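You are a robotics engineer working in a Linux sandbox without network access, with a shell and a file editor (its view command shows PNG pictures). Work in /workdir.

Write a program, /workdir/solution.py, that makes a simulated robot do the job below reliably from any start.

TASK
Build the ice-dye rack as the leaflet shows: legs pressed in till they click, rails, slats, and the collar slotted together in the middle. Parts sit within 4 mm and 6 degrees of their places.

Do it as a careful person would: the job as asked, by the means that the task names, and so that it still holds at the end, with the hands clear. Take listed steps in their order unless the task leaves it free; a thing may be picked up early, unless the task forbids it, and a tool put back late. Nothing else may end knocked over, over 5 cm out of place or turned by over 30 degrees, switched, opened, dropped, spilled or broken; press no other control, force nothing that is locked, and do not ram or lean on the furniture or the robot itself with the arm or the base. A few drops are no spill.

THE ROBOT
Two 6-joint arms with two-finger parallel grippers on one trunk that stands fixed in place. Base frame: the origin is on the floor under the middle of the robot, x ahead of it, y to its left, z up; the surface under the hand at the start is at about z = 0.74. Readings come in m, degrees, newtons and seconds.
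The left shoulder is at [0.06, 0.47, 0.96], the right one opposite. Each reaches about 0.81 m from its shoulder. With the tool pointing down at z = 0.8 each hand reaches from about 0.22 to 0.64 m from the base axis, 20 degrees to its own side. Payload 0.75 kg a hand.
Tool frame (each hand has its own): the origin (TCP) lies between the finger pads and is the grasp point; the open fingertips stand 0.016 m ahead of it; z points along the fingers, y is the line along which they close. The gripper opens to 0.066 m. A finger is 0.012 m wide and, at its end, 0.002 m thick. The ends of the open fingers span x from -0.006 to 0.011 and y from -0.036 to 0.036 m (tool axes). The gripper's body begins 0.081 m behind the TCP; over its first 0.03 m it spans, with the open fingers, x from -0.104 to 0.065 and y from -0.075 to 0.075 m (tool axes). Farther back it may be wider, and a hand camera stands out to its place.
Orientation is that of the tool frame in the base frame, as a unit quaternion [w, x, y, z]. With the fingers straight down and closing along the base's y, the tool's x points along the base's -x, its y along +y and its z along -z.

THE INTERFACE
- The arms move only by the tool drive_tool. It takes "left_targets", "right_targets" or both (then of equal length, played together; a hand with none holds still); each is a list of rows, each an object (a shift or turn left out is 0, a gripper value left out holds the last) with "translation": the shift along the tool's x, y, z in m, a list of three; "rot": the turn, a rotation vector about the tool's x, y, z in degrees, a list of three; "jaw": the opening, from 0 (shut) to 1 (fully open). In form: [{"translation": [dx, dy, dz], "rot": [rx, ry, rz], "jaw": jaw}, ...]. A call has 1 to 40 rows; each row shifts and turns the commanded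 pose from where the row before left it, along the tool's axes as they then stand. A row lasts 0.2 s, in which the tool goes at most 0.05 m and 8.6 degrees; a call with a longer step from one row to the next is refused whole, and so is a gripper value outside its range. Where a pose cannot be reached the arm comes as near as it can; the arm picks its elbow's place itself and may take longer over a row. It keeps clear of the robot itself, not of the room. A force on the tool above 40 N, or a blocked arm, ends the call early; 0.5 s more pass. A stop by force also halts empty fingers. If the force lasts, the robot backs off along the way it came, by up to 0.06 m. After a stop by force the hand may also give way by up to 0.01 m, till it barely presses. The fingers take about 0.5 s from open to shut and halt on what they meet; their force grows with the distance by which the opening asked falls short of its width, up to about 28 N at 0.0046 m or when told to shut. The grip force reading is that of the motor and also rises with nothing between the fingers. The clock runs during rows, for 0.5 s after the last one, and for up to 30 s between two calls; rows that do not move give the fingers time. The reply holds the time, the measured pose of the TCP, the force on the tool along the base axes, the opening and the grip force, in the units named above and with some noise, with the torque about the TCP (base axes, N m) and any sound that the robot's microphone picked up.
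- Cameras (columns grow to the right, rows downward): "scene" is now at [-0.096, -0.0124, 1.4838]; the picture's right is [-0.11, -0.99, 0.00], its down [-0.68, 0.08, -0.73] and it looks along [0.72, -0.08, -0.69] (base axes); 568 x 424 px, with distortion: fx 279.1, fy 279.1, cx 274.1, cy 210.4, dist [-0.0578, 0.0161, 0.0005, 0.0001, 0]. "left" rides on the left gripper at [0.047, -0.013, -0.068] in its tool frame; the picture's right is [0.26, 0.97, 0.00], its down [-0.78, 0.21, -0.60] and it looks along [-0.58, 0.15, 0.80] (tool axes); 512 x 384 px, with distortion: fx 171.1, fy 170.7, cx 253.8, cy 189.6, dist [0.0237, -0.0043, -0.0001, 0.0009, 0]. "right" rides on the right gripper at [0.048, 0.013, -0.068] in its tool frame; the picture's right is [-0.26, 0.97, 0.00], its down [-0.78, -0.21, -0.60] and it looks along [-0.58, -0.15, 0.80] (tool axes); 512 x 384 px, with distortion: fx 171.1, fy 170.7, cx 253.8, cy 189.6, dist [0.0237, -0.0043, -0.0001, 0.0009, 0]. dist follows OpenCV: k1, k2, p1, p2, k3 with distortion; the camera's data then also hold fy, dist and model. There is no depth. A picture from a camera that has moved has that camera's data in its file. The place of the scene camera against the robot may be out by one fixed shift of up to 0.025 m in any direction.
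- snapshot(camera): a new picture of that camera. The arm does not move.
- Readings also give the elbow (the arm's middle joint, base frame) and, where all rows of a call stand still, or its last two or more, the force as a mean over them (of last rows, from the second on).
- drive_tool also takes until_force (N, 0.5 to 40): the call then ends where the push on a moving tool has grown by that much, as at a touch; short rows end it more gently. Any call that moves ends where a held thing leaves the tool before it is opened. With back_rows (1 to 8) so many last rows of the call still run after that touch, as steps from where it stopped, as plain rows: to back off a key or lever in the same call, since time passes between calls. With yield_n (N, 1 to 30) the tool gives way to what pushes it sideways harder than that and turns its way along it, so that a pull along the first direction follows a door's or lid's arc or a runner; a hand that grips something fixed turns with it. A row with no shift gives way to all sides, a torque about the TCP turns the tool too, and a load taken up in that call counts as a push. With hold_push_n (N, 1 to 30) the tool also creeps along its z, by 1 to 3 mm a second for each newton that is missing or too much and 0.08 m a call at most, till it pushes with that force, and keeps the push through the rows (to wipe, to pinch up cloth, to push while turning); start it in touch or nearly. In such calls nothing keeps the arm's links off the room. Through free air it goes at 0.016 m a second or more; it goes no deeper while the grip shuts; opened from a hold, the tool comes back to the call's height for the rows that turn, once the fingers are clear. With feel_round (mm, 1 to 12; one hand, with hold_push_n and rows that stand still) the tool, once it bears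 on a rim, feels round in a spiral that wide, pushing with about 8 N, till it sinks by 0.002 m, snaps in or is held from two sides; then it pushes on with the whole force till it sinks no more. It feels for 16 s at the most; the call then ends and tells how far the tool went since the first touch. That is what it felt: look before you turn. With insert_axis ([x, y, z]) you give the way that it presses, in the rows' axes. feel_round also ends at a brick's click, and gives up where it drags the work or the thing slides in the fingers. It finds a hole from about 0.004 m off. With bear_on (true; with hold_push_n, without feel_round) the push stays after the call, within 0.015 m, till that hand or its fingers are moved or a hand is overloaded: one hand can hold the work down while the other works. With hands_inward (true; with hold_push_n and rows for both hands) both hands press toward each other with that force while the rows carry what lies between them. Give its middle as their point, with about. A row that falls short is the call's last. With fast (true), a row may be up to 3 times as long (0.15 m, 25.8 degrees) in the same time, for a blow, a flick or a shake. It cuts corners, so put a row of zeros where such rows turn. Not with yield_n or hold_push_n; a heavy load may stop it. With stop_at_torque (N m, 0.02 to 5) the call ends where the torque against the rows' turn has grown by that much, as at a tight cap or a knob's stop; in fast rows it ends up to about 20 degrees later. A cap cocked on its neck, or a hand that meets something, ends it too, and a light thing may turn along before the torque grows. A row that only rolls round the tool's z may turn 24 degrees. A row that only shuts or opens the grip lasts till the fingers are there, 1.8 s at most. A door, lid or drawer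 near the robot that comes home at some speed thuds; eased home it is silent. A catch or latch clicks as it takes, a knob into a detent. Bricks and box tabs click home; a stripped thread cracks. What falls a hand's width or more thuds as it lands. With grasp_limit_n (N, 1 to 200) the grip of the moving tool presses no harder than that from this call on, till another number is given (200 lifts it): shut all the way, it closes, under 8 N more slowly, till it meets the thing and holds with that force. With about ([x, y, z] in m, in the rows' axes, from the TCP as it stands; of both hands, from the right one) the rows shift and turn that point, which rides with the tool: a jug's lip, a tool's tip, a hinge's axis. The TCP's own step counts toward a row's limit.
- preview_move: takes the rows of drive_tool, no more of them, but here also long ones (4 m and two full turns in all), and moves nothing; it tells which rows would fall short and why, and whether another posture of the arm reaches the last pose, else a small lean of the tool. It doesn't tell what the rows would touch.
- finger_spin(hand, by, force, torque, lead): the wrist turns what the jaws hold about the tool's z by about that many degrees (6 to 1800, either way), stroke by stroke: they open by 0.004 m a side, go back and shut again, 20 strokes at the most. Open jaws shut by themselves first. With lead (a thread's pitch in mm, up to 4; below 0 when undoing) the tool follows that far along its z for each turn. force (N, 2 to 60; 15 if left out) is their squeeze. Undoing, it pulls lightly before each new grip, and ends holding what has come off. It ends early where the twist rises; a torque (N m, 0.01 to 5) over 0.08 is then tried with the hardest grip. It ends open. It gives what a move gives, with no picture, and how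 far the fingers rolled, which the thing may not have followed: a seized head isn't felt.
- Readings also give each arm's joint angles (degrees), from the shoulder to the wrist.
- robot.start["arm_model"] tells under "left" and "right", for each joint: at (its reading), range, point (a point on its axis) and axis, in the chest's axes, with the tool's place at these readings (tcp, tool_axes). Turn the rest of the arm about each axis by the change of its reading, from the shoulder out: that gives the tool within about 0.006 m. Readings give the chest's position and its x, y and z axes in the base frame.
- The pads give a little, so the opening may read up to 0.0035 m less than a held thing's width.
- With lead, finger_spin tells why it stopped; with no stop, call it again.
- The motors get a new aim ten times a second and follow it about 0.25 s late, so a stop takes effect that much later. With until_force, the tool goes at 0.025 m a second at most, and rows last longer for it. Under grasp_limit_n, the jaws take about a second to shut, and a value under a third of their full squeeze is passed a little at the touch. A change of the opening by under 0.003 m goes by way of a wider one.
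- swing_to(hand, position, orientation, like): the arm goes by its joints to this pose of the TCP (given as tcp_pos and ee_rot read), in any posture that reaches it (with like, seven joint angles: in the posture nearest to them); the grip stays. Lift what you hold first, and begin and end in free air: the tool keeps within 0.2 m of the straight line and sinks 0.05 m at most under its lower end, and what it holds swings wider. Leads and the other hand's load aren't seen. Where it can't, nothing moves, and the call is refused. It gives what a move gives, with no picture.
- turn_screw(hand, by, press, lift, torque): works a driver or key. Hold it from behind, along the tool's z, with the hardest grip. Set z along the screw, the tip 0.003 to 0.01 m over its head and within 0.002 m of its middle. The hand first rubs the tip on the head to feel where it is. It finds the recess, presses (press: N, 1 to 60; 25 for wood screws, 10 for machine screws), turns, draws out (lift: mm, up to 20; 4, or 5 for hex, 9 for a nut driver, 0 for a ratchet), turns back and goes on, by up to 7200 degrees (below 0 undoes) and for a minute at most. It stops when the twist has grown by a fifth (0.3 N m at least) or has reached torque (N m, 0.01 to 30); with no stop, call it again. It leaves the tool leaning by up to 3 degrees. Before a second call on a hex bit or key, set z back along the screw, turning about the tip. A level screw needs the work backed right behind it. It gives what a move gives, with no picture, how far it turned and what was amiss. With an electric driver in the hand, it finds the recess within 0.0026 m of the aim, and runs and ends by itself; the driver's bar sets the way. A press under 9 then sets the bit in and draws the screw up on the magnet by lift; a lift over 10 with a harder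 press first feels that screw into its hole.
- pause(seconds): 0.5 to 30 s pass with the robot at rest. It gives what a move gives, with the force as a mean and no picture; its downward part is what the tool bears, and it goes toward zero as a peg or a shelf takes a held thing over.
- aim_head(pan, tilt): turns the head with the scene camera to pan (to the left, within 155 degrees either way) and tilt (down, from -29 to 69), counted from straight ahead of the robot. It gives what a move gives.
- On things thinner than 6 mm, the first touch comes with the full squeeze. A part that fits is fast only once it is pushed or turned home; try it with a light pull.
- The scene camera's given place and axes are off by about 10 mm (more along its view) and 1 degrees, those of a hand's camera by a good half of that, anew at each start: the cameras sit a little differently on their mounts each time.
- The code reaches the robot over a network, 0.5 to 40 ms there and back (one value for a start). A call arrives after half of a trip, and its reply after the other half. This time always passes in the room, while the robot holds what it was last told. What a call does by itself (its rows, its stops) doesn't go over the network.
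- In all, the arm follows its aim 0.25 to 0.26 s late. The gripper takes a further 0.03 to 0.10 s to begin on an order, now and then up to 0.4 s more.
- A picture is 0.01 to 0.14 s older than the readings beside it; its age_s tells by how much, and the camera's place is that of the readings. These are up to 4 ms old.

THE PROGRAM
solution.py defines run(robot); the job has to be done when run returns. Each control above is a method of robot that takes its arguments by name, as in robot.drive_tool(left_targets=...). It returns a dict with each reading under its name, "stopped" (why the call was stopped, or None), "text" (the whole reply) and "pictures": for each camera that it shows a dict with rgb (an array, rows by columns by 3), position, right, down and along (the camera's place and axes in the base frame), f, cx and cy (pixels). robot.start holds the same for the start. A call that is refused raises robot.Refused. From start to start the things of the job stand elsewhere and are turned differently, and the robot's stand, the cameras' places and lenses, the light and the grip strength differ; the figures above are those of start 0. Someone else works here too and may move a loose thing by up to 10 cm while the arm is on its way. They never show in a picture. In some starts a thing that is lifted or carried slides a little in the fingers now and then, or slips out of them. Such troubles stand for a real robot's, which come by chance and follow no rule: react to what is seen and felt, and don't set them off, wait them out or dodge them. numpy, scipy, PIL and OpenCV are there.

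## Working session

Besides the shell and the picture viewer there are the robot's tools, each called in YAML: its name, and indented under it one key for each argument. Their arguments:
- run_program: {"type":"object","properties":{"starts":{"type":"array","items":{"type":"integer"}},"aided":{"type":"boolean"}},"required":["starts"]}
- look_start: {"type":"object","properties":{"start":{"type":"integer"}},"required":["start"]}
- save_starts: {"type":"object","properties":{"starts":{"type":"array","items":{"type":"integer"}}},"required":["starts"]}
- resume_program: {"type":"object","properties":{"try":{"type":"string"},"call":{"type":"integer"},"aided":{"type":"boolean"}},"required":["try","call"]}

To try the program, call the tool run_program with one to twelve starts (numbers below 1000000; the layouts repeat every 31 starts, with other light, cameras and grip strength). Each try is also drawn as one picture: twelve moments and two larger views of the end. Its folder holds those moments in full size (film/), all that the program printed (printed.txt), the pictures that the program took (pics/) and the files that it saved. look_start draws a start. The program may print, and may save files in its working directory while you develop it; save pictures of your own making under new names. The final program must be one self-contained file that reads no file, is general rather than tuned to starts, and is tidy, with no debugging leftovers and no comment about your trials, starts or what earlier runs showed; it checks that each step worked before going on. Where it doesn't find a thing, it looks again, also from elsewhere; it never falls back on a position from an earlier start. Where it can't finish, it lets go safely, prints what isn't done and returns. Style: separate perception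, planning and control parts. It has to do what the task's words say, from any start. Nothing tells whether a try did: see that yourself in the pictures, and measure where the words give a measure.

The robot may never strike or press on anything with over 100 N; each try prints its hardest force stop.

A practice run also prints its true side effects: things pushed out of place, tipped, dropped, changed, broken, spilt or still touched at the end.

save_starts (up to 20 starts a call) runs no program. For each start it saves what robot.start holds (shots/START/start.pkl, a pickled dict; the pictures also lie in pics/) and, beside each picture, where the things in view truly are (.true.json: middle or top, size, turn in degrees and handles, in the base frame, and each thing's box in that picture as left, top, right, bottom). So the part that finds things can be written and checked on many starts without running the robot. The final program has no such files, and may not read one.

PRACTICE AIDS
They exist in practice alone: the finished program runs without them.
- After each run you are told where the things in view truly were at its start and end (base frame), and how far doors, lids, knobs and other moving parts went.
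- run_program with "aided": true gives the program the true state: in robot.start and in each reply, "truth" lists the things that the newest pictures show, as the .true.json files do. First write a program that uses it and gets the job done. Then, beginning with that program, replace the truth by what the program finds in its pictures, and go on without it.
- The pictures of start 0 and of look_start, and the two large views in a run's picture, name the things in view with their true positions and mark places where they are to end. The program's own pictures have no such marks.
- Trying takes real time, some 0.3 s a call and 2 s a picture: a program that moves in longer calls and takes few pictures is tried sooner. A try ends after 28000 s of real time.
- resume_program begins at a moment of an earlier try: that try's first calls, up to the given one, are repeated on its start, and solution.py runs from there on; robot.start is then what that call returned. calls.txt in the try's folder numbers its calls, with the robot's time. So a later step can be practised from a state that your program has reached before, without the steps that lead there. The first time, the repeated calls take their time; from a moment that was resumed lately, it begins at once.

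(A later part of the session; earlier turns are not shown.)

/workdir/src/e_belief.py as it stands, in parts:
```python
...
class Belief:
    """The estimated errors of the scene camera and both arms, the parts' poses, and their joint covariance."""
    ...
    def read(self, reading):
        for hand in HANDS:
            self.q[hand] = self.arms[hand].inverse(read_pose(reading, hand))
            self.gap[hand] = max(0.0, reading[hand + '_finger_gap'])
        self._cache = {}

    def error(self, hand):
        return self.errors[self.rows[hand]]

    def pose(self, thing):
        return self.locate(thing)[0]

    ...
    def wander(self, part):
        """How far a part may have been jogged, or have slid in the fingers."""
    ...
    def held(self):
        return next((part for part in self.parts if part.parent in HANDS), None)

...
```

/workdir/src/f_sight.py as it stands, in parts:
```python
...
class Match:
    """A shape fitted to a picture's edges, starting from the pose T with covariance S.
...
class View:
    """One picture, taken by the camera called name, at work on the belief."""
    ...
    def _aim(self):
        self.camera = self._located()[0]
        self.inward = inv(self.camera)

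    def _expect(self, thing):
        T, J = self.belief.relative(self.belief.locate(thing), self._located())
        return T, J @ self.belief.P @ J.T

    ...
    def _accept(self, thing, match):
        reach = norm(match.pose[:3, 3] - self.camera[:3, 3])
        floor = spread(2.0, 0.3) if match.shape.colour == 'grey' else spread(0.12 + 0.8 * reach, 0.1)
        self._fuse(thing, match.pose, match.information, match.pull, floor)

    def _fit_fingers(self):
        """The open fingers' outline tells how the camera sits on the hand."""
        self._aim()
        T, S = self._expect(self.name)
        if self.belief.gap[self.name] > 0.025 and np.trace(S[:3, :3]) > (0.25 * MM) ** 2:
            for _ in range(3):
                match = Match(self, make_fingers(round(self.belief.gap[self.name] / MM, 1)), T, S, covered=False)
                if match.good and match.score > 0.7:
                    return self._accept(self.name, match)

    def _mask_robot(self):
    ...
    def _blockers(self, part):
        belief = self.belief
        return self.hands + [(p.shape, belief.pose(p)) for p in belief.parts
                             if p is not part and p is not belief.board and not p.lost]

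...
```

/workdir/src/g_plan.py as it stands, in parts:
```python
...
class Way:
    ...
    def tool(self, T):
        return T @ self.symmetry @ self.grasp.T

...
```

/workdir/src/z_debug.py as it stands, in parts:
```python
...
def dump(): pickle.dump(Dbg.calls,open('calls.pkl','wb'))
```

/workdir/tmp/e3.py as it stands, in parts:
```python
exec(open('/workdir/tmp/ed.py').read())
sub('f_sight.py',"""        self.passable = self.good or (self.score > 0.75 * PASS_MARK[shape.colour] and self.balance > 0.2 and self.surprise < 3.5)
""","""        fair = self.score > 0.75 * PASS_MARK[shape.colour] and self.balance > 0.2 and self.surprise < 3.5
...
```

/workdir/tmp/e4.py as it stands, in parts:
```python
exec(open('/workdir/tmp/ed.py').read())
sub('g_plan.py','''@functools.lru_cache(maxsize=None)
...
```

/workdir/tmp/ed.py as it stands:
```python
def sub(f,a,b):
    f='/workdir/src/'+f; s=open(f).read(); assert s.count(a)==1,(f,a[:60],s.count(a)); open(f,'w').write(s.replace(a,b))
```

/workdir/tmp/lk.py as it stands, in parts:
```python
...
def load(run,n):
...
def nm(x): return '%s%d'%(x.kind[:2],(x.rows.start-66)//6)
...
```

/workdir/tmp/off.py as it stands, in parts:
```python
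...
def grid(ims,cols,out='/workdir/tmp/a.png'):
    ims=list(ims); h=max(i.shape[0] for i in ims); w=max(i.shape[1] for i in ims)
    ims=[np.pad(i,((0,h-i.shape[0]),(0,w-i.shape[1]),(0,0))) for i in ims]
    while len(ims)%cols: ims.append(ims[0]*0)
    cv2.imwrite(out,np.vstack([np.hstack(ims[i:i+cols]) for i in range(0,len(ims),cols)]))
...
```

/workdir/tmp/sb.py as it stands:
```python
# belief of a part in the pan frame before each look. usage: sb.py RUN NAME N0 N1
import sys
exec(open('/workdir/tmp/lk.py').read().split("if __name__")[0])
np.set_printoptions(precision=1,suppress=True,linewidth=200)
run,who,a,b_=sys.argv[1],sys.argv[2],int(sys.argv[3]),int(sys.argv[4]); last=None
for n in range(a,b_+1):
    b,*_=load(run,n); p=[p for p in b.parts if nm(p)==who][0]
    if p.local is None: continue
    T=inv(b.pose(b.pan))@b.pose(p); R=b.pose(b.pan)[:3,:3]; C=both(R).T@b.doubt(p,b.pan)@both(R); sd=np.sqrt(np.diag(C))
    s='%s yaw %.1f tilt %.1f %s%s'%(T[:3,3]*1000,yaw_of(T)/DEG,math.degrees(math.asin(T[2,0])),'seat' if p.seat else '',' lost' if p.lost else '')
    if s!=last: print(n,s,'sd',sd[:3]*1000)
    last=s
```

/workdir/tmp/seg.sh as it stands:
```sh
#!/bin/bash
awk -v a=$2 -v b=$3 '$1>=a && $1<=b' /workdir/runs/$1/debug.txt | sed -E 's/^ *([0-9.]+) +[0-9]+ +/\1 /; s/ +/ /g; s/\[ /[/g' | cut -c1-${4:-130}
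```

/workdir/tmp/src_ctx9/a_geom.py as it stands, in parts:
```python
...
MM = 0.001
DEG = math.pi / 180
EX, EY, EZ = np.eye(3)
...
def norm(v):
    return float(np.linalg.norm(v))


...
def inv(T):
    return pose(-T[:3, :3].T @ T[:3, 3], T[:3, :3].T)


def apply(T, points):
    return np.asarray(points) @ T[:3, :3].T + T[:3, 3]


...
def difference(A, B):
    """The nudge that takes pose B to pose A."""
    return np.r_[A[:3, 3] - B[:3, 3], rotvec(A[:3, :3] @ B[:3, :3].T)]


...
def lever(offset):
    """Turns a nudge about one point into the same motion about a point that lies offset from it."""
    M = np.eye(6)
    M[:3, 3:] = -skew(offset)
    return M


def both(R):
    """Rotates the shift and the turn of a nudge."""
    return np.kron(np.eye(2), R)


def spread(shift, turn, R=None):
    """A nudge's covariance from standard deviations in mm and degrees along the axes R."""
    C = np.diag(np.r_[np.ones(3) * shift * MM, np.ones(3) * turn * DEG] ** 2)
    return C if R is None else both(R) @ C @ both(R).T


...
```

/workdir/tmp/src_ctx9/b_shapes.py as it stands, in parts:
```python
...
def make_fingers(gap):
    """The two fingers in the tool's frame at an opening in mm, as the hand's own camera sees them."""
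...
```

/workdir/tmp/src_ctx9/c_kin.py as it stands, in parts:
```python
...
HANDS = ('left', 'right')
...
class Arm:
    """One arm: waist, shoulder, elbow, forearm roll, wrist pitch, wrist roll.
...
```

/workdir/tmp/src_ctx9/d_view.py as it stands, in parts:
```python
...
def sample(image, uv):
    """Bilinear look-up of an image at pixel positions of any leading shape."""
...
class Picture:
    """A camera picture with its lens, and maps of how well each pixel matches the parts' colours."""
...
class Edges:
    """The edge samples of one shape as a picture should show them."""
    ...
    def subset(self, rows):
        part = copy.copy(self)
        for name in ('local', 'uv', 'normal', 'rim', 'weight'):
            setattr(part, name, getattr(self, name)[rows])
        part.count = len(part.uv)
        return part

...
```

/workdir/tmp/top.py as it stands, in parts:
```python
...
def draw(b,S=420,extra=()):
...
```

```bash
cd /workdir; dmesg 2>/dev/null | grep -i -E "oom|killed" | tail -5; tmp/seg.sh 023_start105 470 552 210 | grep -v "^[0-9.]* look.*scene" | head -70; cat tmp/tr.py | head -30
```

```text
471.9 > deliver ra2 seat(rail 0 68)
471.9 > lower ra2 l[site [-5.4 0. 11.5] lean 15 open 40 c0.1] seat(rail 0 68) [0. 0. 0. -0. 0. 0.]
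479.2 ANCHOR left adrift moved [0.3 -0.2 -1. ]
479.2 look 50 left pa1:0.25/0.1 bad d[-0.3 2.7 0. ] [0. 0. 0.1] ra2:0.44/0.7 bad d[0. 0. -0.] [-0. 0. -0.] ra3:0.84/0.6
482.7 look 51 left pa1:0.16/0.2 bad d[-0.2 0.2 -0.2] [0.1 -0.1 -0.1] le20:0.01/0.2 bad d[-0. 0.4 -0.2] [0.1 -0.1 -0.1] ra3:0.83/0.5
484.4 steer z863.2 err [0.2 0.2 0.1] [0. 0.3 0. ] F [2. -2.1 1.6]
485.6 steer z860.2 err [0.2 0.4 -3.7] [0. 0.1 -0. ] F [2.4 -2. 0.2]
486.9 steer z853.5 err [-0.1 -0.6 -0.4] [-0.2 -0.3 0.1] F [1.8 -1.2 1.7]
488.0 steer z850.1 err [-1. -0.2 -1.6] [0. 0.1 -0.3] F [-2.4 3.2 0.5]
489.1 steer z848.2 err [-1.1 -0. 0. ] [0. 0. -0.3] F [0. -0.1 0.5]
490.3 steer z848.2 err [-0.9 0.6 -1.1] [0.2 0.1 0.1] F [-1.6 3.6 0.6]
491.4 steer z844.1 err [0. -0.7 1.2] [-0.1 -0.1 0. ] F [1. -1. 1.9]
492.4 steer z841.1 err [0.3 -1.3 3.7] [-0.4 -0.1 0. ] F [1.8 -0.6 5.9]
493.7 bear 3 moved [0.2 0.2 -0.2] F [-0.8 2.8 7.2]
493.7 DESCENDED False h 11.7 beside 1.3 []
496.1 < lower = False
496.1 > lower ra2 l[site [-5.4 0. 11.5] lean 15 open 40 c0.1] seat(rail 0 68) [0. 0. 0. -0. -0. 0.]
498.1 look 52 left pa1:0.29/0.1 bad d[0. 0.5 -0.1] [0. -0. 0.] ra2:0.51/0.7 bad d[0. -0. 0.] [-0. 0. -0.] le18:0.00/0.1 bad ra3:0.84/0.6
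501.4 look 53 left pa1:0.38/0.2 bad d[-0. 0.1 -0.5] [-0.1 0.1 0.2] ra3:0.83/0.5
503.1 steer z860.6 err [0.4 1.1 -2.7] [0.4 0.2 0.2] F [-0.8 1.5 0.2]
504.2 steer z854.8 err [-0.1 -0.2 0.8] [0. -0.2 0. ] F [2.4 -1.4 1.7]
505.4 steer z851.8 err [-0. -0.5 0.8] [-0.1 -0.2 -0.1] F [1.7 -1.5 1.3]
506.4 steer z848.8 err [-0.2 -0.3 1. ] [-0.1 -0.2 -0.1] F [1.1 -2.2 1.5]
507.5 steer z848.2 err [-1. 0.3 -0.5] [0.1 0.1 0. ] F [-1.9 3.4 0.5]
508.7 steer z844.7 err [-1.5 0.3 0.3] [0.2 0.3 0.1] F [-2. 3.5 1.7]
510.0 steer z841.7 err [-0.7 -1.1 2.2] [-0.3 0.1 -0.2] F [-1.4 2.1 3.6]
511.1 steer z838.7 err [0.2 -1.4 4.5] [-0.5 0.1 -0.1] F [-0.4 2.6 8.5]
512.4 bear 3 moved [-0.1 0.8 -4.6] F [0.6 -1.8 6.8]
512.4 DESCENDED True h 5.7 beside 0.7 []
512.4 < lower = True
512.4 > release ra2 l[site [-5.4 0. 11.5] lean 15 open 40 c0.1] seat(rail 0 68)
515.7 < grip left 40 = 40.1
519.1 look 54 left pa1:0.66/0.3 d[0.1 0.3 0.4] [-0. 0. -0.2] ra2:0.80/0.9 d[1.2 3.6 -4.8] [1.3 3.2 1.6] le20:0.18/0.2 bad le18:0.60/0.3 ra3:0.80/0.5
519.1 < release = 
519.1 ACCEPT? ra2 [0.5 3.3 5.4] 6.3 mm 3.8 deg
519.1 > confirm ra2 seat(rail 0 68) 0.4
519.1 > inspect ra2
526.9 look 55 right bo0:0.93/0.4 d[1.5 0.3 -0.5] [-0.1 -0.1 0.1] pa1:0.80/0.6 d[0.6 -0. -0.7] [-0.1 -0.1 0.1] ra2:0.72/1.0 ra3:0.88/0.5 lo4:0.85/0.3 lo5:0.94/0.9 le17:0.82/0.3 le19:0.81/0.2
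535.2 look 56 left bo0:0.89/0.4 d[-2.3 2.5 0.1] [-0. -0.1 -0. ] pa1:0.70/0.8 d[-2.7 2.8 0.1] [-0. -0.1 0. ] ra2:0.76/1.0 ra3:0.87/0.5 sl12:0.98/1.0 sl13:0.98/1.0 le17:0.84/0.3 le18:0.82/0.3 le20:0.67/0.2
535.2 < move = True
535.2 > review 4
543.2 look 57 right bo0:0.93/0.3 d[0.5 0. -0.1] [0. 0.1 -0. ] pa1:0.80/0.6 d[0.3 -0. -0.1] [0. 0.1 -0. ] ra2:0.75/0.7 ra3:0.90/0.7 lo5:0.95/0.7 le17:0.81/0.3 le19:0.80/0.3
551.1 ANCHOR left adrift moved [-1.8 -1.8 -1.1]
551.1 look 58 left bo0:0.91/0.3 d[-0. -0.5 -0.2] [0. -0. 0.1] pa1:0.82/0.6 d[-0.1 -0.3 -0.1] [0. -0. 0.1] ra2:0.82/0.7 ra3:0.86/0.7 sl11:0.98/1.0 sl12:0.98/1.0 sl13:0.98/1.0 le17:0.81/0.3 le19:0.76/0.3
551.1 > move plan c3.0 sl13 l[site [-46.3 0. 14.9] lean -30 open 34 c0.1] HANDOVER -> r[site [29.7 0. 12.9] lean 30 open 34 c0.0] seat(slat -72 0)
551.1 > take sl13 l[site [-46.3 0. 14.9] lean -30 open 34 c0.1]
# truth of parts in the pan's frame over a range of looks (only changes are shown).  usage: tr.py RUN prefix,prefix N0 N1
import sys,pickle,numpy as np,math,re
np.set_printoptions(precision=1,suppress=True,linewidth=200)
KIND={'drip pan':'pa','notched rail':'ra','rack slat':'sl','rack leg':'le','long collar wall':'lo','short collar wall':'sh'}
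run,kinds,a,b=sys.argv[1],sys.argv[2].split(','),int(sys.argv[3]),int(sys.argv[4])
times={int(m[2]):float(m[1]) for m in re.finditer(r'^\s*(\S+)\s+\d+\s+look (\d+)',open(f'/workdir/runs/{run}/debug.txt').read(),re.M)}
pan=None; seen=[]
for n in range(1,b+1):
    try: tr=pickle.load(open(f'/workdir/runs/{run}/looks/{n:03d}.pkl','rb'))[5]
    except FileNotFoundError: break
    tr=tr['things'] if isinstance(tr,dict) else tr
    if n==a and len(sys.argv)>5: print(tr[0])
    for t in tr:
        if t['name']=='drip pan': pan=t
    if n<a: continue
    th=math.radians(pan['yaw']); R=np.array([[math.cos(th),math.sin(th),0],[-math.sin(th),math.cos(th),0],[0,0,1]]); out=[]
    for t in tr:
        k=KIND.get(t['name'])
        if k in kinds:
            key=[x for x in t if 'turn' in x or 'yaw' in x][0]; c=np.array(t['centre']); sig=np.r_[c*1000,t[key],t.get('tilt',0)]
            if any(np.abs(sig-s).max()<1.1 for s in seen): continue
            seen.append(sig); p=R@(c-pan['centre'])*1000 if k!='pa' else c*1000
            out.append('%s%s y%.1f t%s'%(k,p,(t[key]-(k!='pa')*math.degrees(th)+45)%180-45,t.get('tilt','-')))
    if out: print(n,times.get(n),' '.join(out))
```

```bash
cd /workdir; python tmp/tr.py 023_start105 ra 40 100 | cut -c1-160 | head -30; python tmp/sb.py 023_start105 ra2 49 66 | cut -c1-160;  S=2 timeout 100 python tmp/lk.py 023_start105 50 54 55 56; python -c "
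import cv2; a=cv2.imread('tmp/a.png'); cv2.imwrite('tmp/a.png',cv2.resize(a,None,fx=0.75,fy=0.75,interpolation=cv2.INTER_AREA))"
```

```text
40 382.6 ra[-272.8  -72.8   -1. ] y1.0 t0 ra[-0.2 68.  92. ] y0.0 t1
41 402.3 ra[-0.2 66.  67. ] y-1.0 t4
45 429.5 ra[  0.8  69.  116. ] y0.0 t0
46 432.2 ra[ 1.8 68.  91. ] y0.0 t0
47 451.1 ra[-0.2 69.  60. ] y0.0 t0
50 479.2 ra[  2.2 -66.  118. ] y0.0 t0
51 482.7 ra[  0.2 -69.   94. ] y0.0 t0
52 498.1 ra[ -0.8 -69.  114. ] y-1.0 t0
53 501.4 ra[ -0.8 -68.   92. ] y0.0 t0
54 519.1 ra[ -0.8 -71.   67. ] y-1.0 t4
49 [273.6  72.6  -0.8] yaw 0.9 tilt -0.1  sd [0.4 0.4 0.3]
50 [ -1.3  67.5 118.6] yaw -179.8 tilt 0.0  sd [2.  0.5 2. ]
51 [ 0.4 67.7 94.8] yaw -179.9 tilt -0.1  sd [2.  0.5 1.9]
52 [  1.8  67.8 113.7] yaw -179.9 tilt -0.3  sd [3.  1.5 2.5]
53 [ 1.4 66.3 91.8] yaw -179.7 tilt -0.0  sd [2.6 0.5 2.5]
54 [-0.  68.  60.8] yaw -180.0 tilt -0.0 seat sd [0.5 0.5 0.3]
55 [ 0.  68.  60.8] yaw 180.0 tilt 0.0 seat sd [0.5 0.5 0.3]
56 [ 0.2 68.3 60.8] yaw 179.8 tilt 0.1 seat sd [0.3 0.3 0.3]
57 [ 0.4 68.  61. ] yaw 179.9 tilt 0.2 seat sd [0.8 0.6 0.4]
58 [ 0.9 69.1 61.4] yaw 179.3 tilt 0.4 seat sd [0.4 0.3 0.3]
59 [ 0.8 68.9 61.3] yaw 179.2 tilt 0.6 seat sd [0.3 0.3 0.3]
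60 [ 0.7 68.9 61.3] yaw 179.2 tilt 0.6 seat sd [0.3 0.3 0.3]
61 [ 0.7 69.  61.4] yaw 179.2 tilt 0.6 seat sd [0.3 0.3 0.3]
62 [ 0.8 69.3 61.5] yaw 179.0 tilt 1.0 seat sd [0.2 0.2 0.3]
63 [ 0.8 69.4 61.6] yaw 178.8 tilt 1.2 seat sd [0.2 0.2 0.3]
65 [ 0.8 69.5 61.6] yaw 178.8 tilt 1.2 seat sd [0.2 0.2 0.3]
50 left pa1:0.25/0.1! ra2:0.44/0.7! ra3:0.84/0.6
54 left pa1:0.66/0.3 ra2:0.80/0.9 le20:0.18/0.2! le18:0.60/0.3 ra3:0.80/0.5
55 right bo0:0.93/0.4 pa1:0.80/0.6 ra2:0.72/1.0 ra3:0.88/0.5 lo4:0.85/0.3 lo5:0.94/0.9 le17:0.82/0.3 le19:0.81/0.2
56 left bo0:0.89/0.4 pa1:0.70/0.8 ra2:0.76/1.0 ra3:0.87/0.5 sl12:0.98/1.0 sl13:0.98/1.0 le17:0.84/0.3 le18:0.82/0.3 le20:0.67/0.2
```

View /workdir/tmp/a.png

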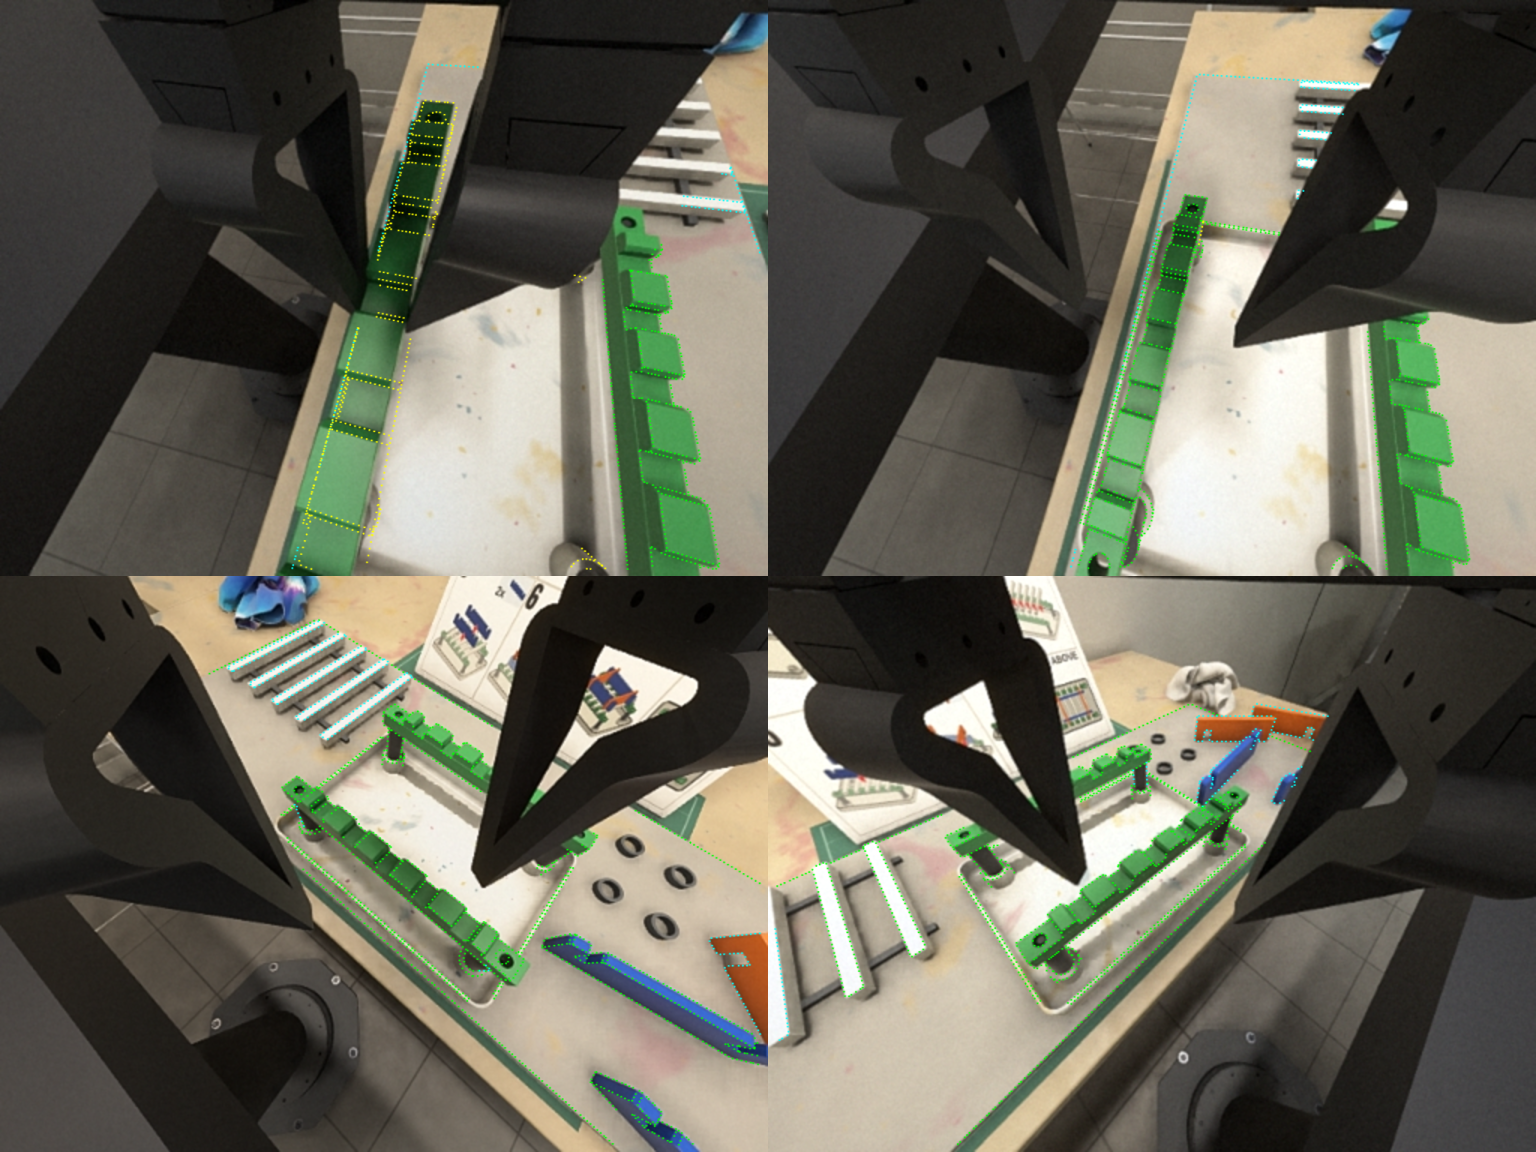

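```bash
cd /workdir; cat > tmp/h1.py <<'E'
# in-hand deviation of held parts by a generous fit (tool axes)
import sys
exec(open('/workdir/tmp/lk.py').read().split("if __name__")[0])
rows=[]
for run in sys.argv[2:]:
    last=None
    for f in sorted(glob.glob(f'/workdir/runs/{run}/looks/[0-9]*.pkl')):
        n=int(f[-7:-4])
        b,camera,data,parts,search,truth=load(run,n)
        p=b.held()
        if not p or p.parent!=camera or p.kind in('slat',): last=None if not p else last; continue
        first=last!=(nm(p),camera); last=(nm(p),camera)
        if not first: continue
        v=View(b,camera,data)
        T,S=v._expect(p); tool=b.pose(camera); R=tool[:3,:3]
        arm=lever(T[:3,3]-tool[:3,3]); W=arm@spread(np.array([3,1.5,3]),np.array([2,4,2]),R)@arm.T
        m0=Match(v,p.shape,T,S+0.1*b.wander(p)*0,v._blockers(p))
        ms=[Match(v,p.shape,T,S+W*k,v._blockers(p)) for k in (0.1,0.3,1,1)]; m=max(ms,key=lambda m:m.score)
        if m.size<12: continue
        d=np.linalg.solve(arm,difference(m.pose,T)); d=both(R).T@d
        ends=[R.T@(apply(m.pose,EX*s*p.shape.half[0])-apply(T,EX*s*p.shape.half[0]))*1000 for s in(1,-1)]
        rows.append((run,n,camera,p.kind,m0.score,m.score,m.seen,d,ends))
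pickle.dump(rows,open(sys.argv[1],'wb'))
E
(timeout 550 python tmp/h1.py tmp/h1a.pkl 023_start105 023_start113 023_start97 023_start99 023_start100 023_start102 023_start103 023_start106 &
timeout 550 python tmp/h1.py tmp/h1b.pkl 022_start90 022_start92 022_start63 022_start65 022_start67 022_start87 022_start88; wait)
python - <<'E'
import pickle,numpy as np
np.set_printoptions(precision=1,suppress=True,linewidth=200)
rows=pickle.load(open('/workdir/tmp/h1a.pkl','rb'))+pickle.load(open('/workdir/tmp/h1b.pkl','rb'))
for r in rows:
    if r[3]=='rail': print(r[0][9:],r[1],r[2][0],'%.2f>%.2f'%r[4:6],r[7][:3]*1000,np.degrees(r[7][3:]),'ends y',np.array(r[8])[:,1])
for k in ('leg','long wall','short wall'):
    L=[r for r in rows if r[3]==k and r[5]>0.7]
    D=np.array([np.r_[r[7][:3]*1000,np.degrees(r[7][3:])] for r in L]); print(k,len(L),'of',sum(r[3]==k for r in rows),'mean',D.mean(0),'sd',D.std(0),'score',np.percentile([r[4] for r in L],[5,25,50])*100,np.percentile([r[5] for r in L],[5,25,50])*100)
E
```

```text
105 39 l 0.47>0.83 [-0.8  3.1 -0.1] [0.6 0.8 0.3] ends y [3. 3.]
105 45 r 0.74>0.75 [0.  0.  0.5] [-0.3 -0.1  0.5] ends y [ 0.6 -0.4]
105 50 l 0.44>0.81 [ 0.2  2.6 -0. ] [ 0.1 -0.1  0.6] ends y [3.7 1.5]
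105 137 r 0.78>0.78 [ 0.1  0.2 -0. ] [0.3 0.2 0.2] ends y [ 0.5 -0.2]
113 41 l 0.83>0.83 [ 0.2 -0.1  0. ] [-0.2 -0.  -0.5] ends y [-1.1  0.4]
113 44 r 0.73>0.75 [-0.5  0.1  0.4] [-0.3 -0.2 -0.1] ends y [-0.1  0.7]
113 49 l 0.77>0.79 [-0.2 -0.4  1.5] [-0.3 -2.  -0.2] ends y [-0.6 -0.1]
97 41 l 0.81>0.82 [-0.1  0.1  0.2] [ 0.5 -0.   0.2] ends y [-0.2  0.1]
97 46 l 0.80>0.81 [ 0.4 -0.2 -0.2] [ 0.7  0.2 -0. ] ends y [-0.4 -0.3]
99 40 r 0.74>0.75 [-0.2 -0.   0.5] [ 0.2 -0.1  0.3] ends y [-1.1  0.5]
99 45 l 0.75>0.76 [ 0.4 -0.   0.2] [ 0.4 -0.   1. ] ends y [ 1.4 -3.1]
100 11 r 0.83>0.84 [0.7 0.1 0.2] [ 0.2 -0.3 -0. ] ends y [0.1 0.1]
100 44 r 0.83>0.83 [0.2 0.1 0.3] [ 0.1 -0.4  0.4] ends y [-0.8  0.7]
100 49 l 0.89>0.89 [ 0.2 -0.1 -0. ] [-0.3  0.3  0.2] ends y [ 0.8 -0.4]
102 32 r 0.73>0.72 [0.1 0.1 0.1] [-0.7 -0.6  0.3] ends y [-0.1  0.3]
102 37 r 0.69>0.69 [-1.1 -0.1  0.9] [ 0.5  5.4 -0.3] ends y [-0.2 -0.2]
103 37 r 0.77>0.78 [-0.2  0.2 -0.1] [1.1 0.3 0.4] ends y [-2.8  0.7]
103 42 l 0.82>0.83 [ 0.3 -0.3  0.5] [-0.2 -0.   0.2] ends y [ 0.2 -0.6]
106 39 r 0.77>0.79 [0.3 0.1 0.4] [-0.5 -0.3  0.7] ends y [-0.9  0.7]
106 44 l 0.82>0.82 [-0.1 -0.2  0.1] [-0.1  0.2 -0.2] ends y [-0.7  0.2]
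90 39 l 0.85>0.85 [ 0.1 -0.1 -0.3] [-0.1  0.   0.4] ends y [ 0.8 -0.7]
90 44 l 0.89>0.89 [ 0.1 -0.   0. ] [ 0.1 -0.1  0. ] ends y [ 0. -0.]
92 10 l 0.86>0.86 [ 0.1 -0.   0.1] [ 0.1 -0.2 -0. ] ends y [-0.2  0. ]
92 44 l 0.86>0.86 [-0.5 -0.  -0.2] [0.2 0.1 0.2] ends y [ 0.1 -0.2]
92 49 l 0.85>0.85 [0.2 0.  0.2] [ 0.4 -0.1 -0.1] ends y [-0.2  0.2]
63 40 r 0.72>0.73 [ 0.3  0.1 -0.3] [-0.   0.2  0.3] ends y [-0.7  0.6]
63 45 l 0.86>0.87 [ 0.  -0.3 -0.1] [-0.9  0.3 -0. ] ends y [-0.7  1.2]
65 45 l 0.84>0.84 [-0.  -0.1 -0. ] [-0.2  0.2  0.1] ends y [ 0.3 -0.4]
65 50 l 0.84>0.85 [ 0.1 -0.  -0. ] [ 0.1 -0.  -0. ] ends y [-0.1 -0. ]
67 67 l 0.80>0.81 [-0.1  0.1 -0.4] [0.7 0.  0.4] ends y [ 0. -0.]
67 70 r 0.74>0.74 [-0.2  0.1  0.8] [-0.  -0.5  0.3] ends y [ 0.5 -0.5]
67 81 l 0.75>0.76 [ 0.  -0.2 -0. ] [-0.3 -0.   0.2] ends y [ 0.6 -0.5]
87 10 l 0.85>0.86 [-0.2 -0.3  0. ] [-0.  -0.1  0.1] ends y [-0.1 -0.4]
87 44 l 0.83>0.83 [-0.  -0.1  0.3] [-0.5  0.   0.2] ends y [-0.7  1.3]
87 49 l 0.80>0.80 [-0.  -0.1  0.2] [-0.4  0.  -0.2] ends y [-0.1  0. ]
88 10 l 0.71>0.72 [-0.6  0.1  0.2] [ 1.  -0.8  0.2] ends y [ 0.4 -0.4]
88 56 l 0.76>0.76 [-0.  -0.1 -0.2] [0.2 0.2 0.2] ends y [ 0.2 -0.3]
88 61 l 0.75>0.76 [ 0.1 -0.3 -0.3] [ 0.4  0.  -0.3] ends y [-0.8  0.3]
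leg 55 of 71 mean [ 0.3  0.  -0.   0.  -0.3 -0. ] sd [0.6 0.2 0.7 0.5 0.8 0.4] score [69.8 75.1 79.1] [71.8 75.6 80. ]
long wall 30 of 30 mean [-0.1  0.   0.3 -0.2  0.1 -0. ] sd [1.1 0.3 1.  0.5 1.6 0.3] score [82.8 85.8 87.9] [83.7 86.5 89.4]
short wall 27 of 33 mean [-0.1 -0.1  0.3  0.2 -0.4 -0.2] sd [1.  0.2 1.6 1.2 1.3 0.5] score [75.2 87.4 90.9] [80.8 87.7 93.3]
```

```bash
cd /workdir; cat > tmp/h2.py <<'E'
# finger fits: current mount estimate and a fresh wide fit
import sys
exec(open('/workdir/tmp/lk.py').read().split("if __name__")[0])
run,hand=sys.argv[1:3]; ims=[]
for n in map(int,sys.argv[3:]):
    b,camera,data,parts,search,truth=load(run,n)
    if camera!=hand: continue
    e0=b.error(hand)[Arm.MOUNT].copy()
    v=View.__new__(View); v.belief,v.name,v.picture=b,camera,Picture(data); v.rng=np.random.default_rng(0); v._aim()
    T,S=v._expect(hand); sh=make_fingers(round(b.gap[hand]/MM,1))
    m=Match(v,sh,T,S,covered=False); R=T[:3,:3]
    w=max((Match(v,sh,T,S+spread(3,1)*k,covered=False) for k in (0.3,1,1)),key=lambda m:m.score)
    d=both(R).T@difference(w.pose,T)
    print(n,'gap %.0f'%(b.gap[hand]*1000),'mount',e0[:3]*1000,e0[3:]/DEG,'sd',np.sqrt(np.diag(R.T@S[:3,:3]@R))*1000,'%.2f b%.2f -> %.2f'%(m.score,m.balance,w.score),d[:3]*1000,d[3:]/DEG)
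    ims.append(draw(v.picture,[(Edges(v.picture,sh,v.inward@T,spacing=3).uv,(0,0,255)),(Edges(v.picture,sh,v.inward@w.pose,spacing=3).uv,(0,255,0))],gamma=0.6))
grid(ims[:2],2)
E
python tmp/h2.py 023_start105 left 2 4 6 7 8 9 10 11 12 13 14 15 16 17 18 19 20 37 38 54 56; grep -n "def make_fingers" -B3 -A32 src/b_shapes.py
```

```text
2 gap 66 mount [0. 0. 0.] [0. 0. 0.] sd [4.52 4.53 6.01] 0.89 b0.85 -> 0.89 [-14.67   1.    12.78] [-0.52  0.05 -1.47]
4 gap 66 mount [ 14.77   0.18 -12.53] [ 0.15 -0.01  1.09] sd [0.23 0.2  0.53] 0.87 b0.84 -> 0.95 [-2.31  2.94  6.14] [ 0.27 -0.18  1.44]
6 gap 66 mount [ 14.88   0.64 -12.77] [ 0.33 -0.02  1.28] sd [0.16 0.14 0.38] 0.85 b0.83 -> 0.94 [-2.27  2.96  6.  ] [ 0.44 -0.24  1.64]
37 gap 66 mount [ 14.94   0.8  -12.89] [ 0.38 -0.01  1.37] sd [0.11 0.1  0.27] 0.89 b0.86 -> 0.94 [-2.29  2.97  6.13] [ 0.49 -0.28  1.73]
38 gap 40 mount [ 14.92   0.59 -12.81] [ 0.28 -0.02  1.32] sd [0.1  0.09 0.24] 0.85 b0.82 -> 0.96 [-2.14  2.86  5.39] [ 0.3  -0.3   1.53]
54 gap 66 mount [ 14.95  -0.01 -13.09] [0.13 0.02 1.23] sd [0.09 0.08 0.2 ] 0.65 b0.54 -> 0.89 [-2.08  2.65  5.49] [ 0.29 -0.2   1.62]
56 gap 66 mount [ 14.96   0.01 -13.11] [0.14 0.02 1.24] sd [0.09 0.08 0.2 ] 0.89 b0.85 -> 0.93 [-2.15  2.67  5.88] [ 0.4  -0.16  1.69]
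254-
255-
256-@functools.lru_cache(maxsize=None)
257:def make_fingers(gap):
258-    """The two fingers in the tool's frame at an opening in mm, as the hand's own camera sees them."""
259-    shape = Shape('dark', (40, 60, 100))
260-    for side in (1, -1):
261-        def placed(points):
262-            return (np.array(points, float) + EY * gap / 2) * (1, side, 1)
263-
264-        tip, root = placed(FINGER)
265-        normals = [unit(cross(root[i] - tip[i], root[(i + 1) % 4] - tip[i])) for i in range(4)]
266-        normals = [n * np.sign(n @ (root[i] - root.mean(0))) for i, n in enumerate(normals)]
267-        for i in range(4):
268-            shape.line(tip[i], root[i], normals[i - 1], normals[i], EZ * 0, EZ * 0, weight=1.0 * (i < 3))
269-            shape.line(tip[i], tip[(i + 1) % 4], EZ, normals[i], EZ * 0, EZ * 0)
270-        shape.solid(np.vstack([tip, root]))
271-        shape.solid(np.vstack([root, placed([(x, y, z) for x, z in ((-23, -51), (-23, -75), (13, -62)) for y in (6, 40)])]))
272-        shape.solid(placed([(23 + 8 * math.cos(a), y, 8 * math.sin(a) - 51.5)
273-                            for a in np.arange(10) * math.pi / 5 for y in (7.8, 23.6)]))
274-    return shape.finish()
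275-
276-
277-@functools.lru_cache(maxsize=None)
278-def make_gripper(gap):
279-    """The whole hand in the tool's frame at an opening in mm, for keeping it clear of things."""
280-    shape = Shape('dark', (170, 150, 250), grain=6.0)
281-    for side in (1, -1):
282-        knuckle = [(x, y, z) for x in (-25, 27) for y in (5, 31) for z in (-40, -82)]
283-        shape.solid((np.vstack([FINGER.reshape(-1, 3), (-6, 0, 16), (-6, 2, 16)]) + EY * gap / 2) * (1, side, 1))
284-        shape.solid((np.vstack([FINGER[1], knuckle]) + EY * gap / 2) * (1, side, 1))
285-    shape.box((-36, -75, -135), (36, 75, -81))
286-    shape.slab([(-30, -81), (-65, -81), (-106, -105), (-106, -150), (-30, -150)], 84)
287-    shape.box((30, -28, -110), (66, 28, -62))
288-    shape.box((-38, -42, -240), (38, 42, -135))
289-    return shape.finish()
```

View /workdir/tmp/a.png

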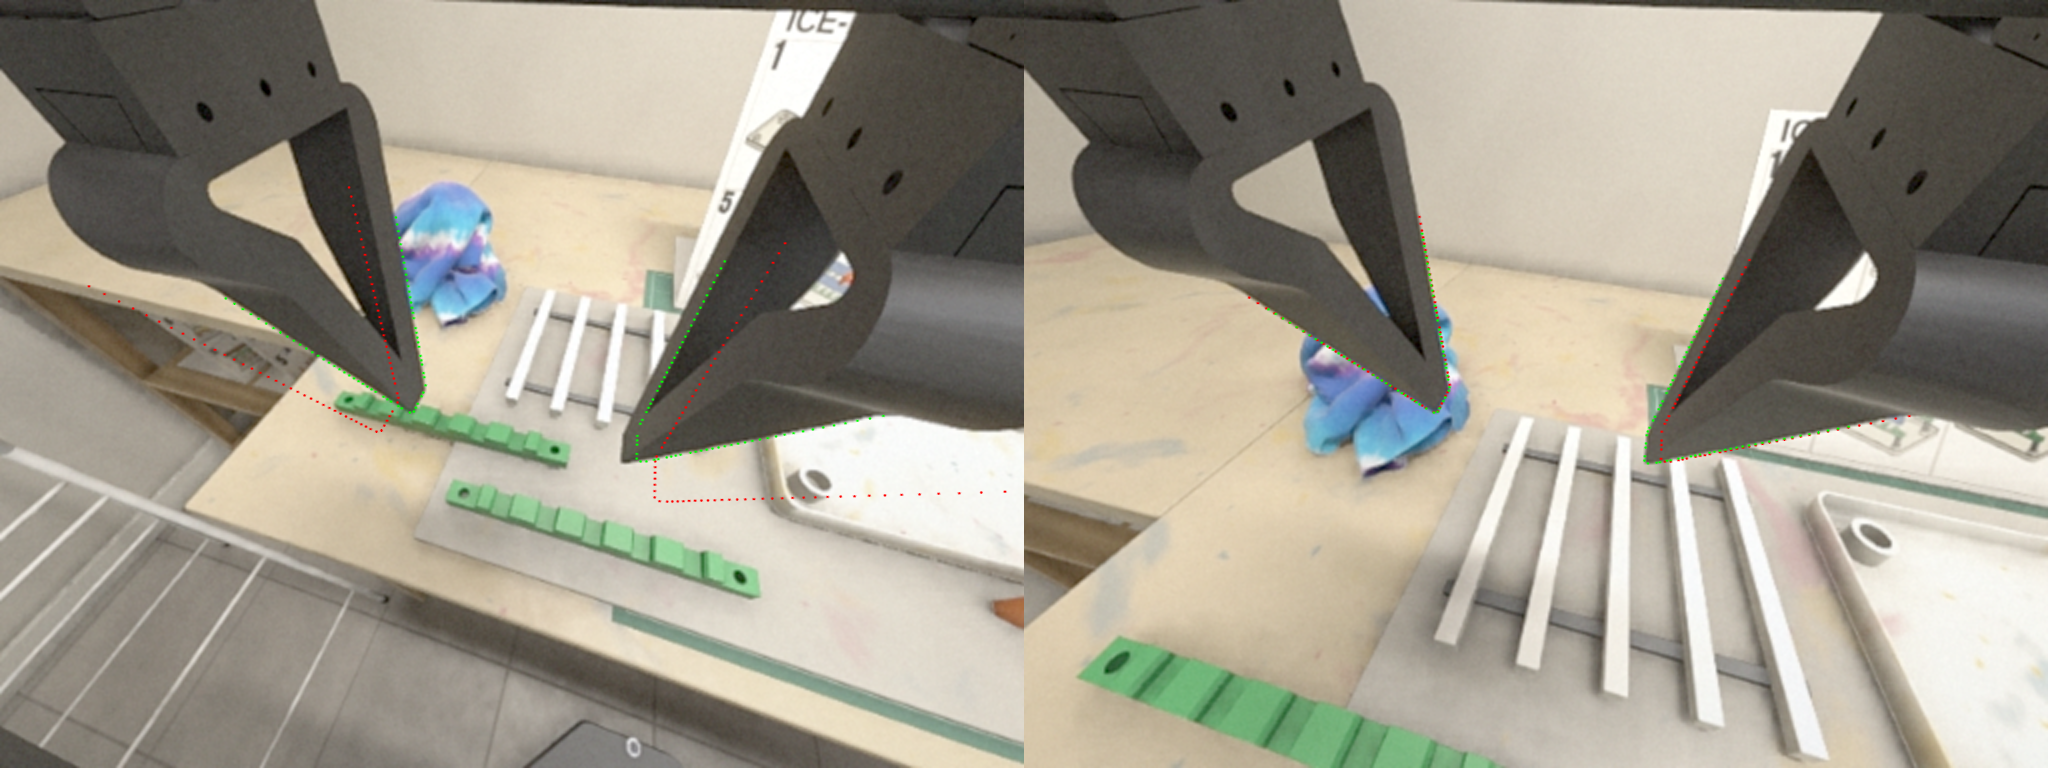

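```bash
cd /workdir; cat > tmp/e5.py <<'E'
exec(open('/workdir/tmp/ed.py').read())
sub('f_sight.py','''        """The open fingers' outline tells how the camera sits on the hand."""
        self._aim()
        T, S = self._expect(self.name)
        if self.belief.gap[self.name] > 0.025 and np.trace(S[:3, :3]) > (0.25 * MM) ** 2:
            for _ in range(3):
                match = Match(self, make_fingers(round(self.belief.gap[self.name] / MM, 1)), T, S, covered=False)
                if match.good and match.score > 0.7:
                    return self._accept(self.name, match)
''','''        """The open fingers' outline tells how the camera sits on the hand. It has more contrast than their inner edges."""
        def contrast(match):
            edges = match.edges.subset(match.edges.rim)
            outside, inside = (sample(self.picture.level, edges.uv + side * edges.normal) for side in (2, -2))
            return np.average((outside - inside).clip(0, 1.2), weights=edges.weight + 1e-6) * (match.score > 0.7)

        T, S = self._expect(self.name)
        doubt, shape = math.sqrt(np.trace(S[:3, :3])), make_fingers(round(self.belief.gap[self.name] / MM, 1))
        if self.belief.gap[self.name] > 0.025 and doubt > 0.25 * MM:
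            first, best = doubt > 3 * MM, None
            for widen in (1, 2, 2, 0.4, 0.4, 0.1, 0.4, 0.1) if first else (1,):
                match = Match(self, shape, best.pose if best and widen < 1 else T, S * widen, covered=False)
                best = max(filter(None, (best, match.good and match)), key=contrast, default=None)
            if best and best.score > (0.8 if first else 0.7):
                self._accept(self.name, best)
''')
E
python tmp/e5.py; cat > tmp/h3.py <<'E'
# first finger fit on several pictures of a run: spread between them, and against the run's final estimate
import sys
exec(open('/workdir/tmp/lk.py').read().split("if __name__")[0])
for run in sys.argv[1:]:
    files=sorted(glob.glob(f'/workdir/runs/{run}/looks/[0-9]*.pkl'))
    start=pickle.load(open(f'/workdir/runs/{run}/looks/start.pkl','rb'))
    last=load(run,int(files[-1][-7:-4]))[0]
    res={h:[] for h in HANDS}; t0=time.process_time()
    for n in range(2,min(8,len(files)+1)):
        b0,camera,data,parts,search,truth=load(run,n)
        if camera=='scene': continue
        b=Belief(start); b.q,b.gap=b0.q,b0.gap
        v=View(b,camera,data)
        res[camera].append(inv(v.camera)@b.pose(camera) if np.abs(b.errors).max()>0 else None)
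    out=[]
    for h in HANDS:
        ref=inv(last.camera(h,None)[0])@last.pose(h)
        out.append(h[0]+' '+' '.join('none' if T is None else '%.1f'%(1000*norm((ref[:3,:3].T@(T-ref)[:3,3])*(1,1,0.5))) for T in res[h]))
    print(run,' | '.join(out),'%.1fs'%(time.process_time()-t0),flush=True)
E
ls -d runs/02[0-3]* runs/01[7-9]* | sed 's/runs.//' > tmp/runs.txt; wc -l tmp/runs.txt; (timeout 560 python tmp/h3.py $(sed -n '1~2p' tmp/runs.txt) > tmp/o1.txt 2>&1 & timeout 560 python tmp/h3.py $(sed -n '2~2p' tmp/runs.txt) > tmp/o2.txt 2>&1; wait); cat tmp/o1.txt tmp/o2.txt
```

```text
34 tmp/runs.txt
017_start35 l 0.5 0.5 0.5 | r 0.4 0.4 0.4 1.5s
017_start41 l 0.3 0.2 0.3 | r 0.4 0.4 0.4 1.3s
018_start35 l 0.6 0.6 0.6 | r 0.1 0.1 0.1 1.3s
018_start43 l 0.3 0.3 0.3 | r 0.4 0.5 0.4 1.5s
Traceback (most recent call last):
  File "/workdir/tmp/h3.py", line 6, in <module>
    start=pickle.load(open(f'/workdir/runs/{run}/looks/start.pkl','rb'))
                      ~~~~^^^^^^^^^^^^^^^^^^^^^^^^^^^^^^^^^^^^^^^^^^^^^
FileNotFoundError: [Errno 2] No such file or directory: '/workdir/runs/019_start39/looks/start.pkl'
017_start40 l 0.2 0.3 0.3 | r 0.7 0.7 0.7 1.5s
017_start43 l 0.4 0.4 0.3 | r 0.4 0.4 0.4 1.4s
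018_start39 l 0.7 0.7 0.6 | r 0.2 0.2 0.2 1.3s
018_start44 l 0.2 0.2 0.2 | r 0.6 0.6 0.6 1.5s
Traceback (most recent call last):
  File "/workdir/tmp/h3.py", line 6, in <module>
    start=pickle.load(open(f'/workdir/runs/{run}/looks/start.pkl','rb'))
                      ~~~~^^^^^^^^^^^^^^^^^^^^^^^^^^^^^^^^^^^^^^^^^^^^^
FileNotFoundError: [Errno 2] No such file or directory: '/workdir/runs/020_start39/looks/start.pkl'
```

```bash
cd /workdir; ls -d runs/02[1-3]* | sed 's/runs.//' > tmp/runs.txt; (timeout 560 python tmp/h3.py $(sed -n '1~2p' tmp/runs.txt) > tmp/o1.txt 2>&1 & timeout 560 python tmp/h3.py $(sed -n '2~2p' tmp/runs.txt) > tmp/o2.txt 2>&1; wait); cat tmp/o1.txt tmp/o2.txt
```

```text
021_start31 l 0.5 0.6 0.5 | r 0.7 0.7 0.7 1.7s
021_start42 l 0.4 0.4 0.4 | r 3.6 3.6 3.5 1.5s
022_start63 l 0.2 0.3 0.3 | r 0.5 0.5 0.5 1.5s
022_start67 l 0.4 0.4 0.4 | r 0.5 0.6 0.5 1.7s
022_start87 l 0.3 0.3 0.3 | r 0.4 0.5 0.5 1.4s
022_start90 l 0.4 0.4 0.4 | r 0.5 0.5 0.5 1.5s
023_start100 l 0.3 0.3 0.3 | r 0.5 0.5 0.5 1.5s
023_start102 l 0.2 0.2 0.2 | r 0.4 0.4 0.4 1.4s
023_start105 l 4.1 4.1 4.1 | r 0.6 0.6 0.6 1.5s
023_start107 l 0.0 0.1 | r 0.0 0.8s
023_start113 l 0.3 0.3 0.3 | r 0.5 0.5 0.5 1.5s
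023_start98 l 0.0 0.0 | r 0.0 0.0 1.0s
021_start33 l 0.6 0.5 0.5 | r 0.3 0.2 0.2 1.4s
021_start50 l 0.3 0.3 0.4 | r 0.5 0.5 0.5 1.3s
022_start65 l 0.4 0.5 0.4 | r 0.5 0.5 0.5 1.5s
022_start82 l 0.1 0.1 0.0 | r 0.5 0.6 0.5 1.7s
022_start88 l 0.3 0.3 0.4 | r 0.4 0.4 0.4 1.5s
022_start92 l 0.2 0.2 0.2 | r 0.4 0.5 0.4 1.4s
023_start101 l 0.0 0.1 0.0 | r 0.0 0.1 0.0 1.4s
023_start103 l 0.3 0.3 0.3 | r 0.3 0.3 0.3 1.4s
023_start106 l 0.3 0.3 0.3 | r 0.5 0.5 0.5 1.4s
023_start108 l 0.0 0.1 | r 0.0 0.7s
023_start97 l 0.3 0.3 0.3 | r 0.2 0.3 0.3 1.4s
023_start99 l 0.3 0.3 0.2 | r 0.6 0.6 0.6 1.4s
```

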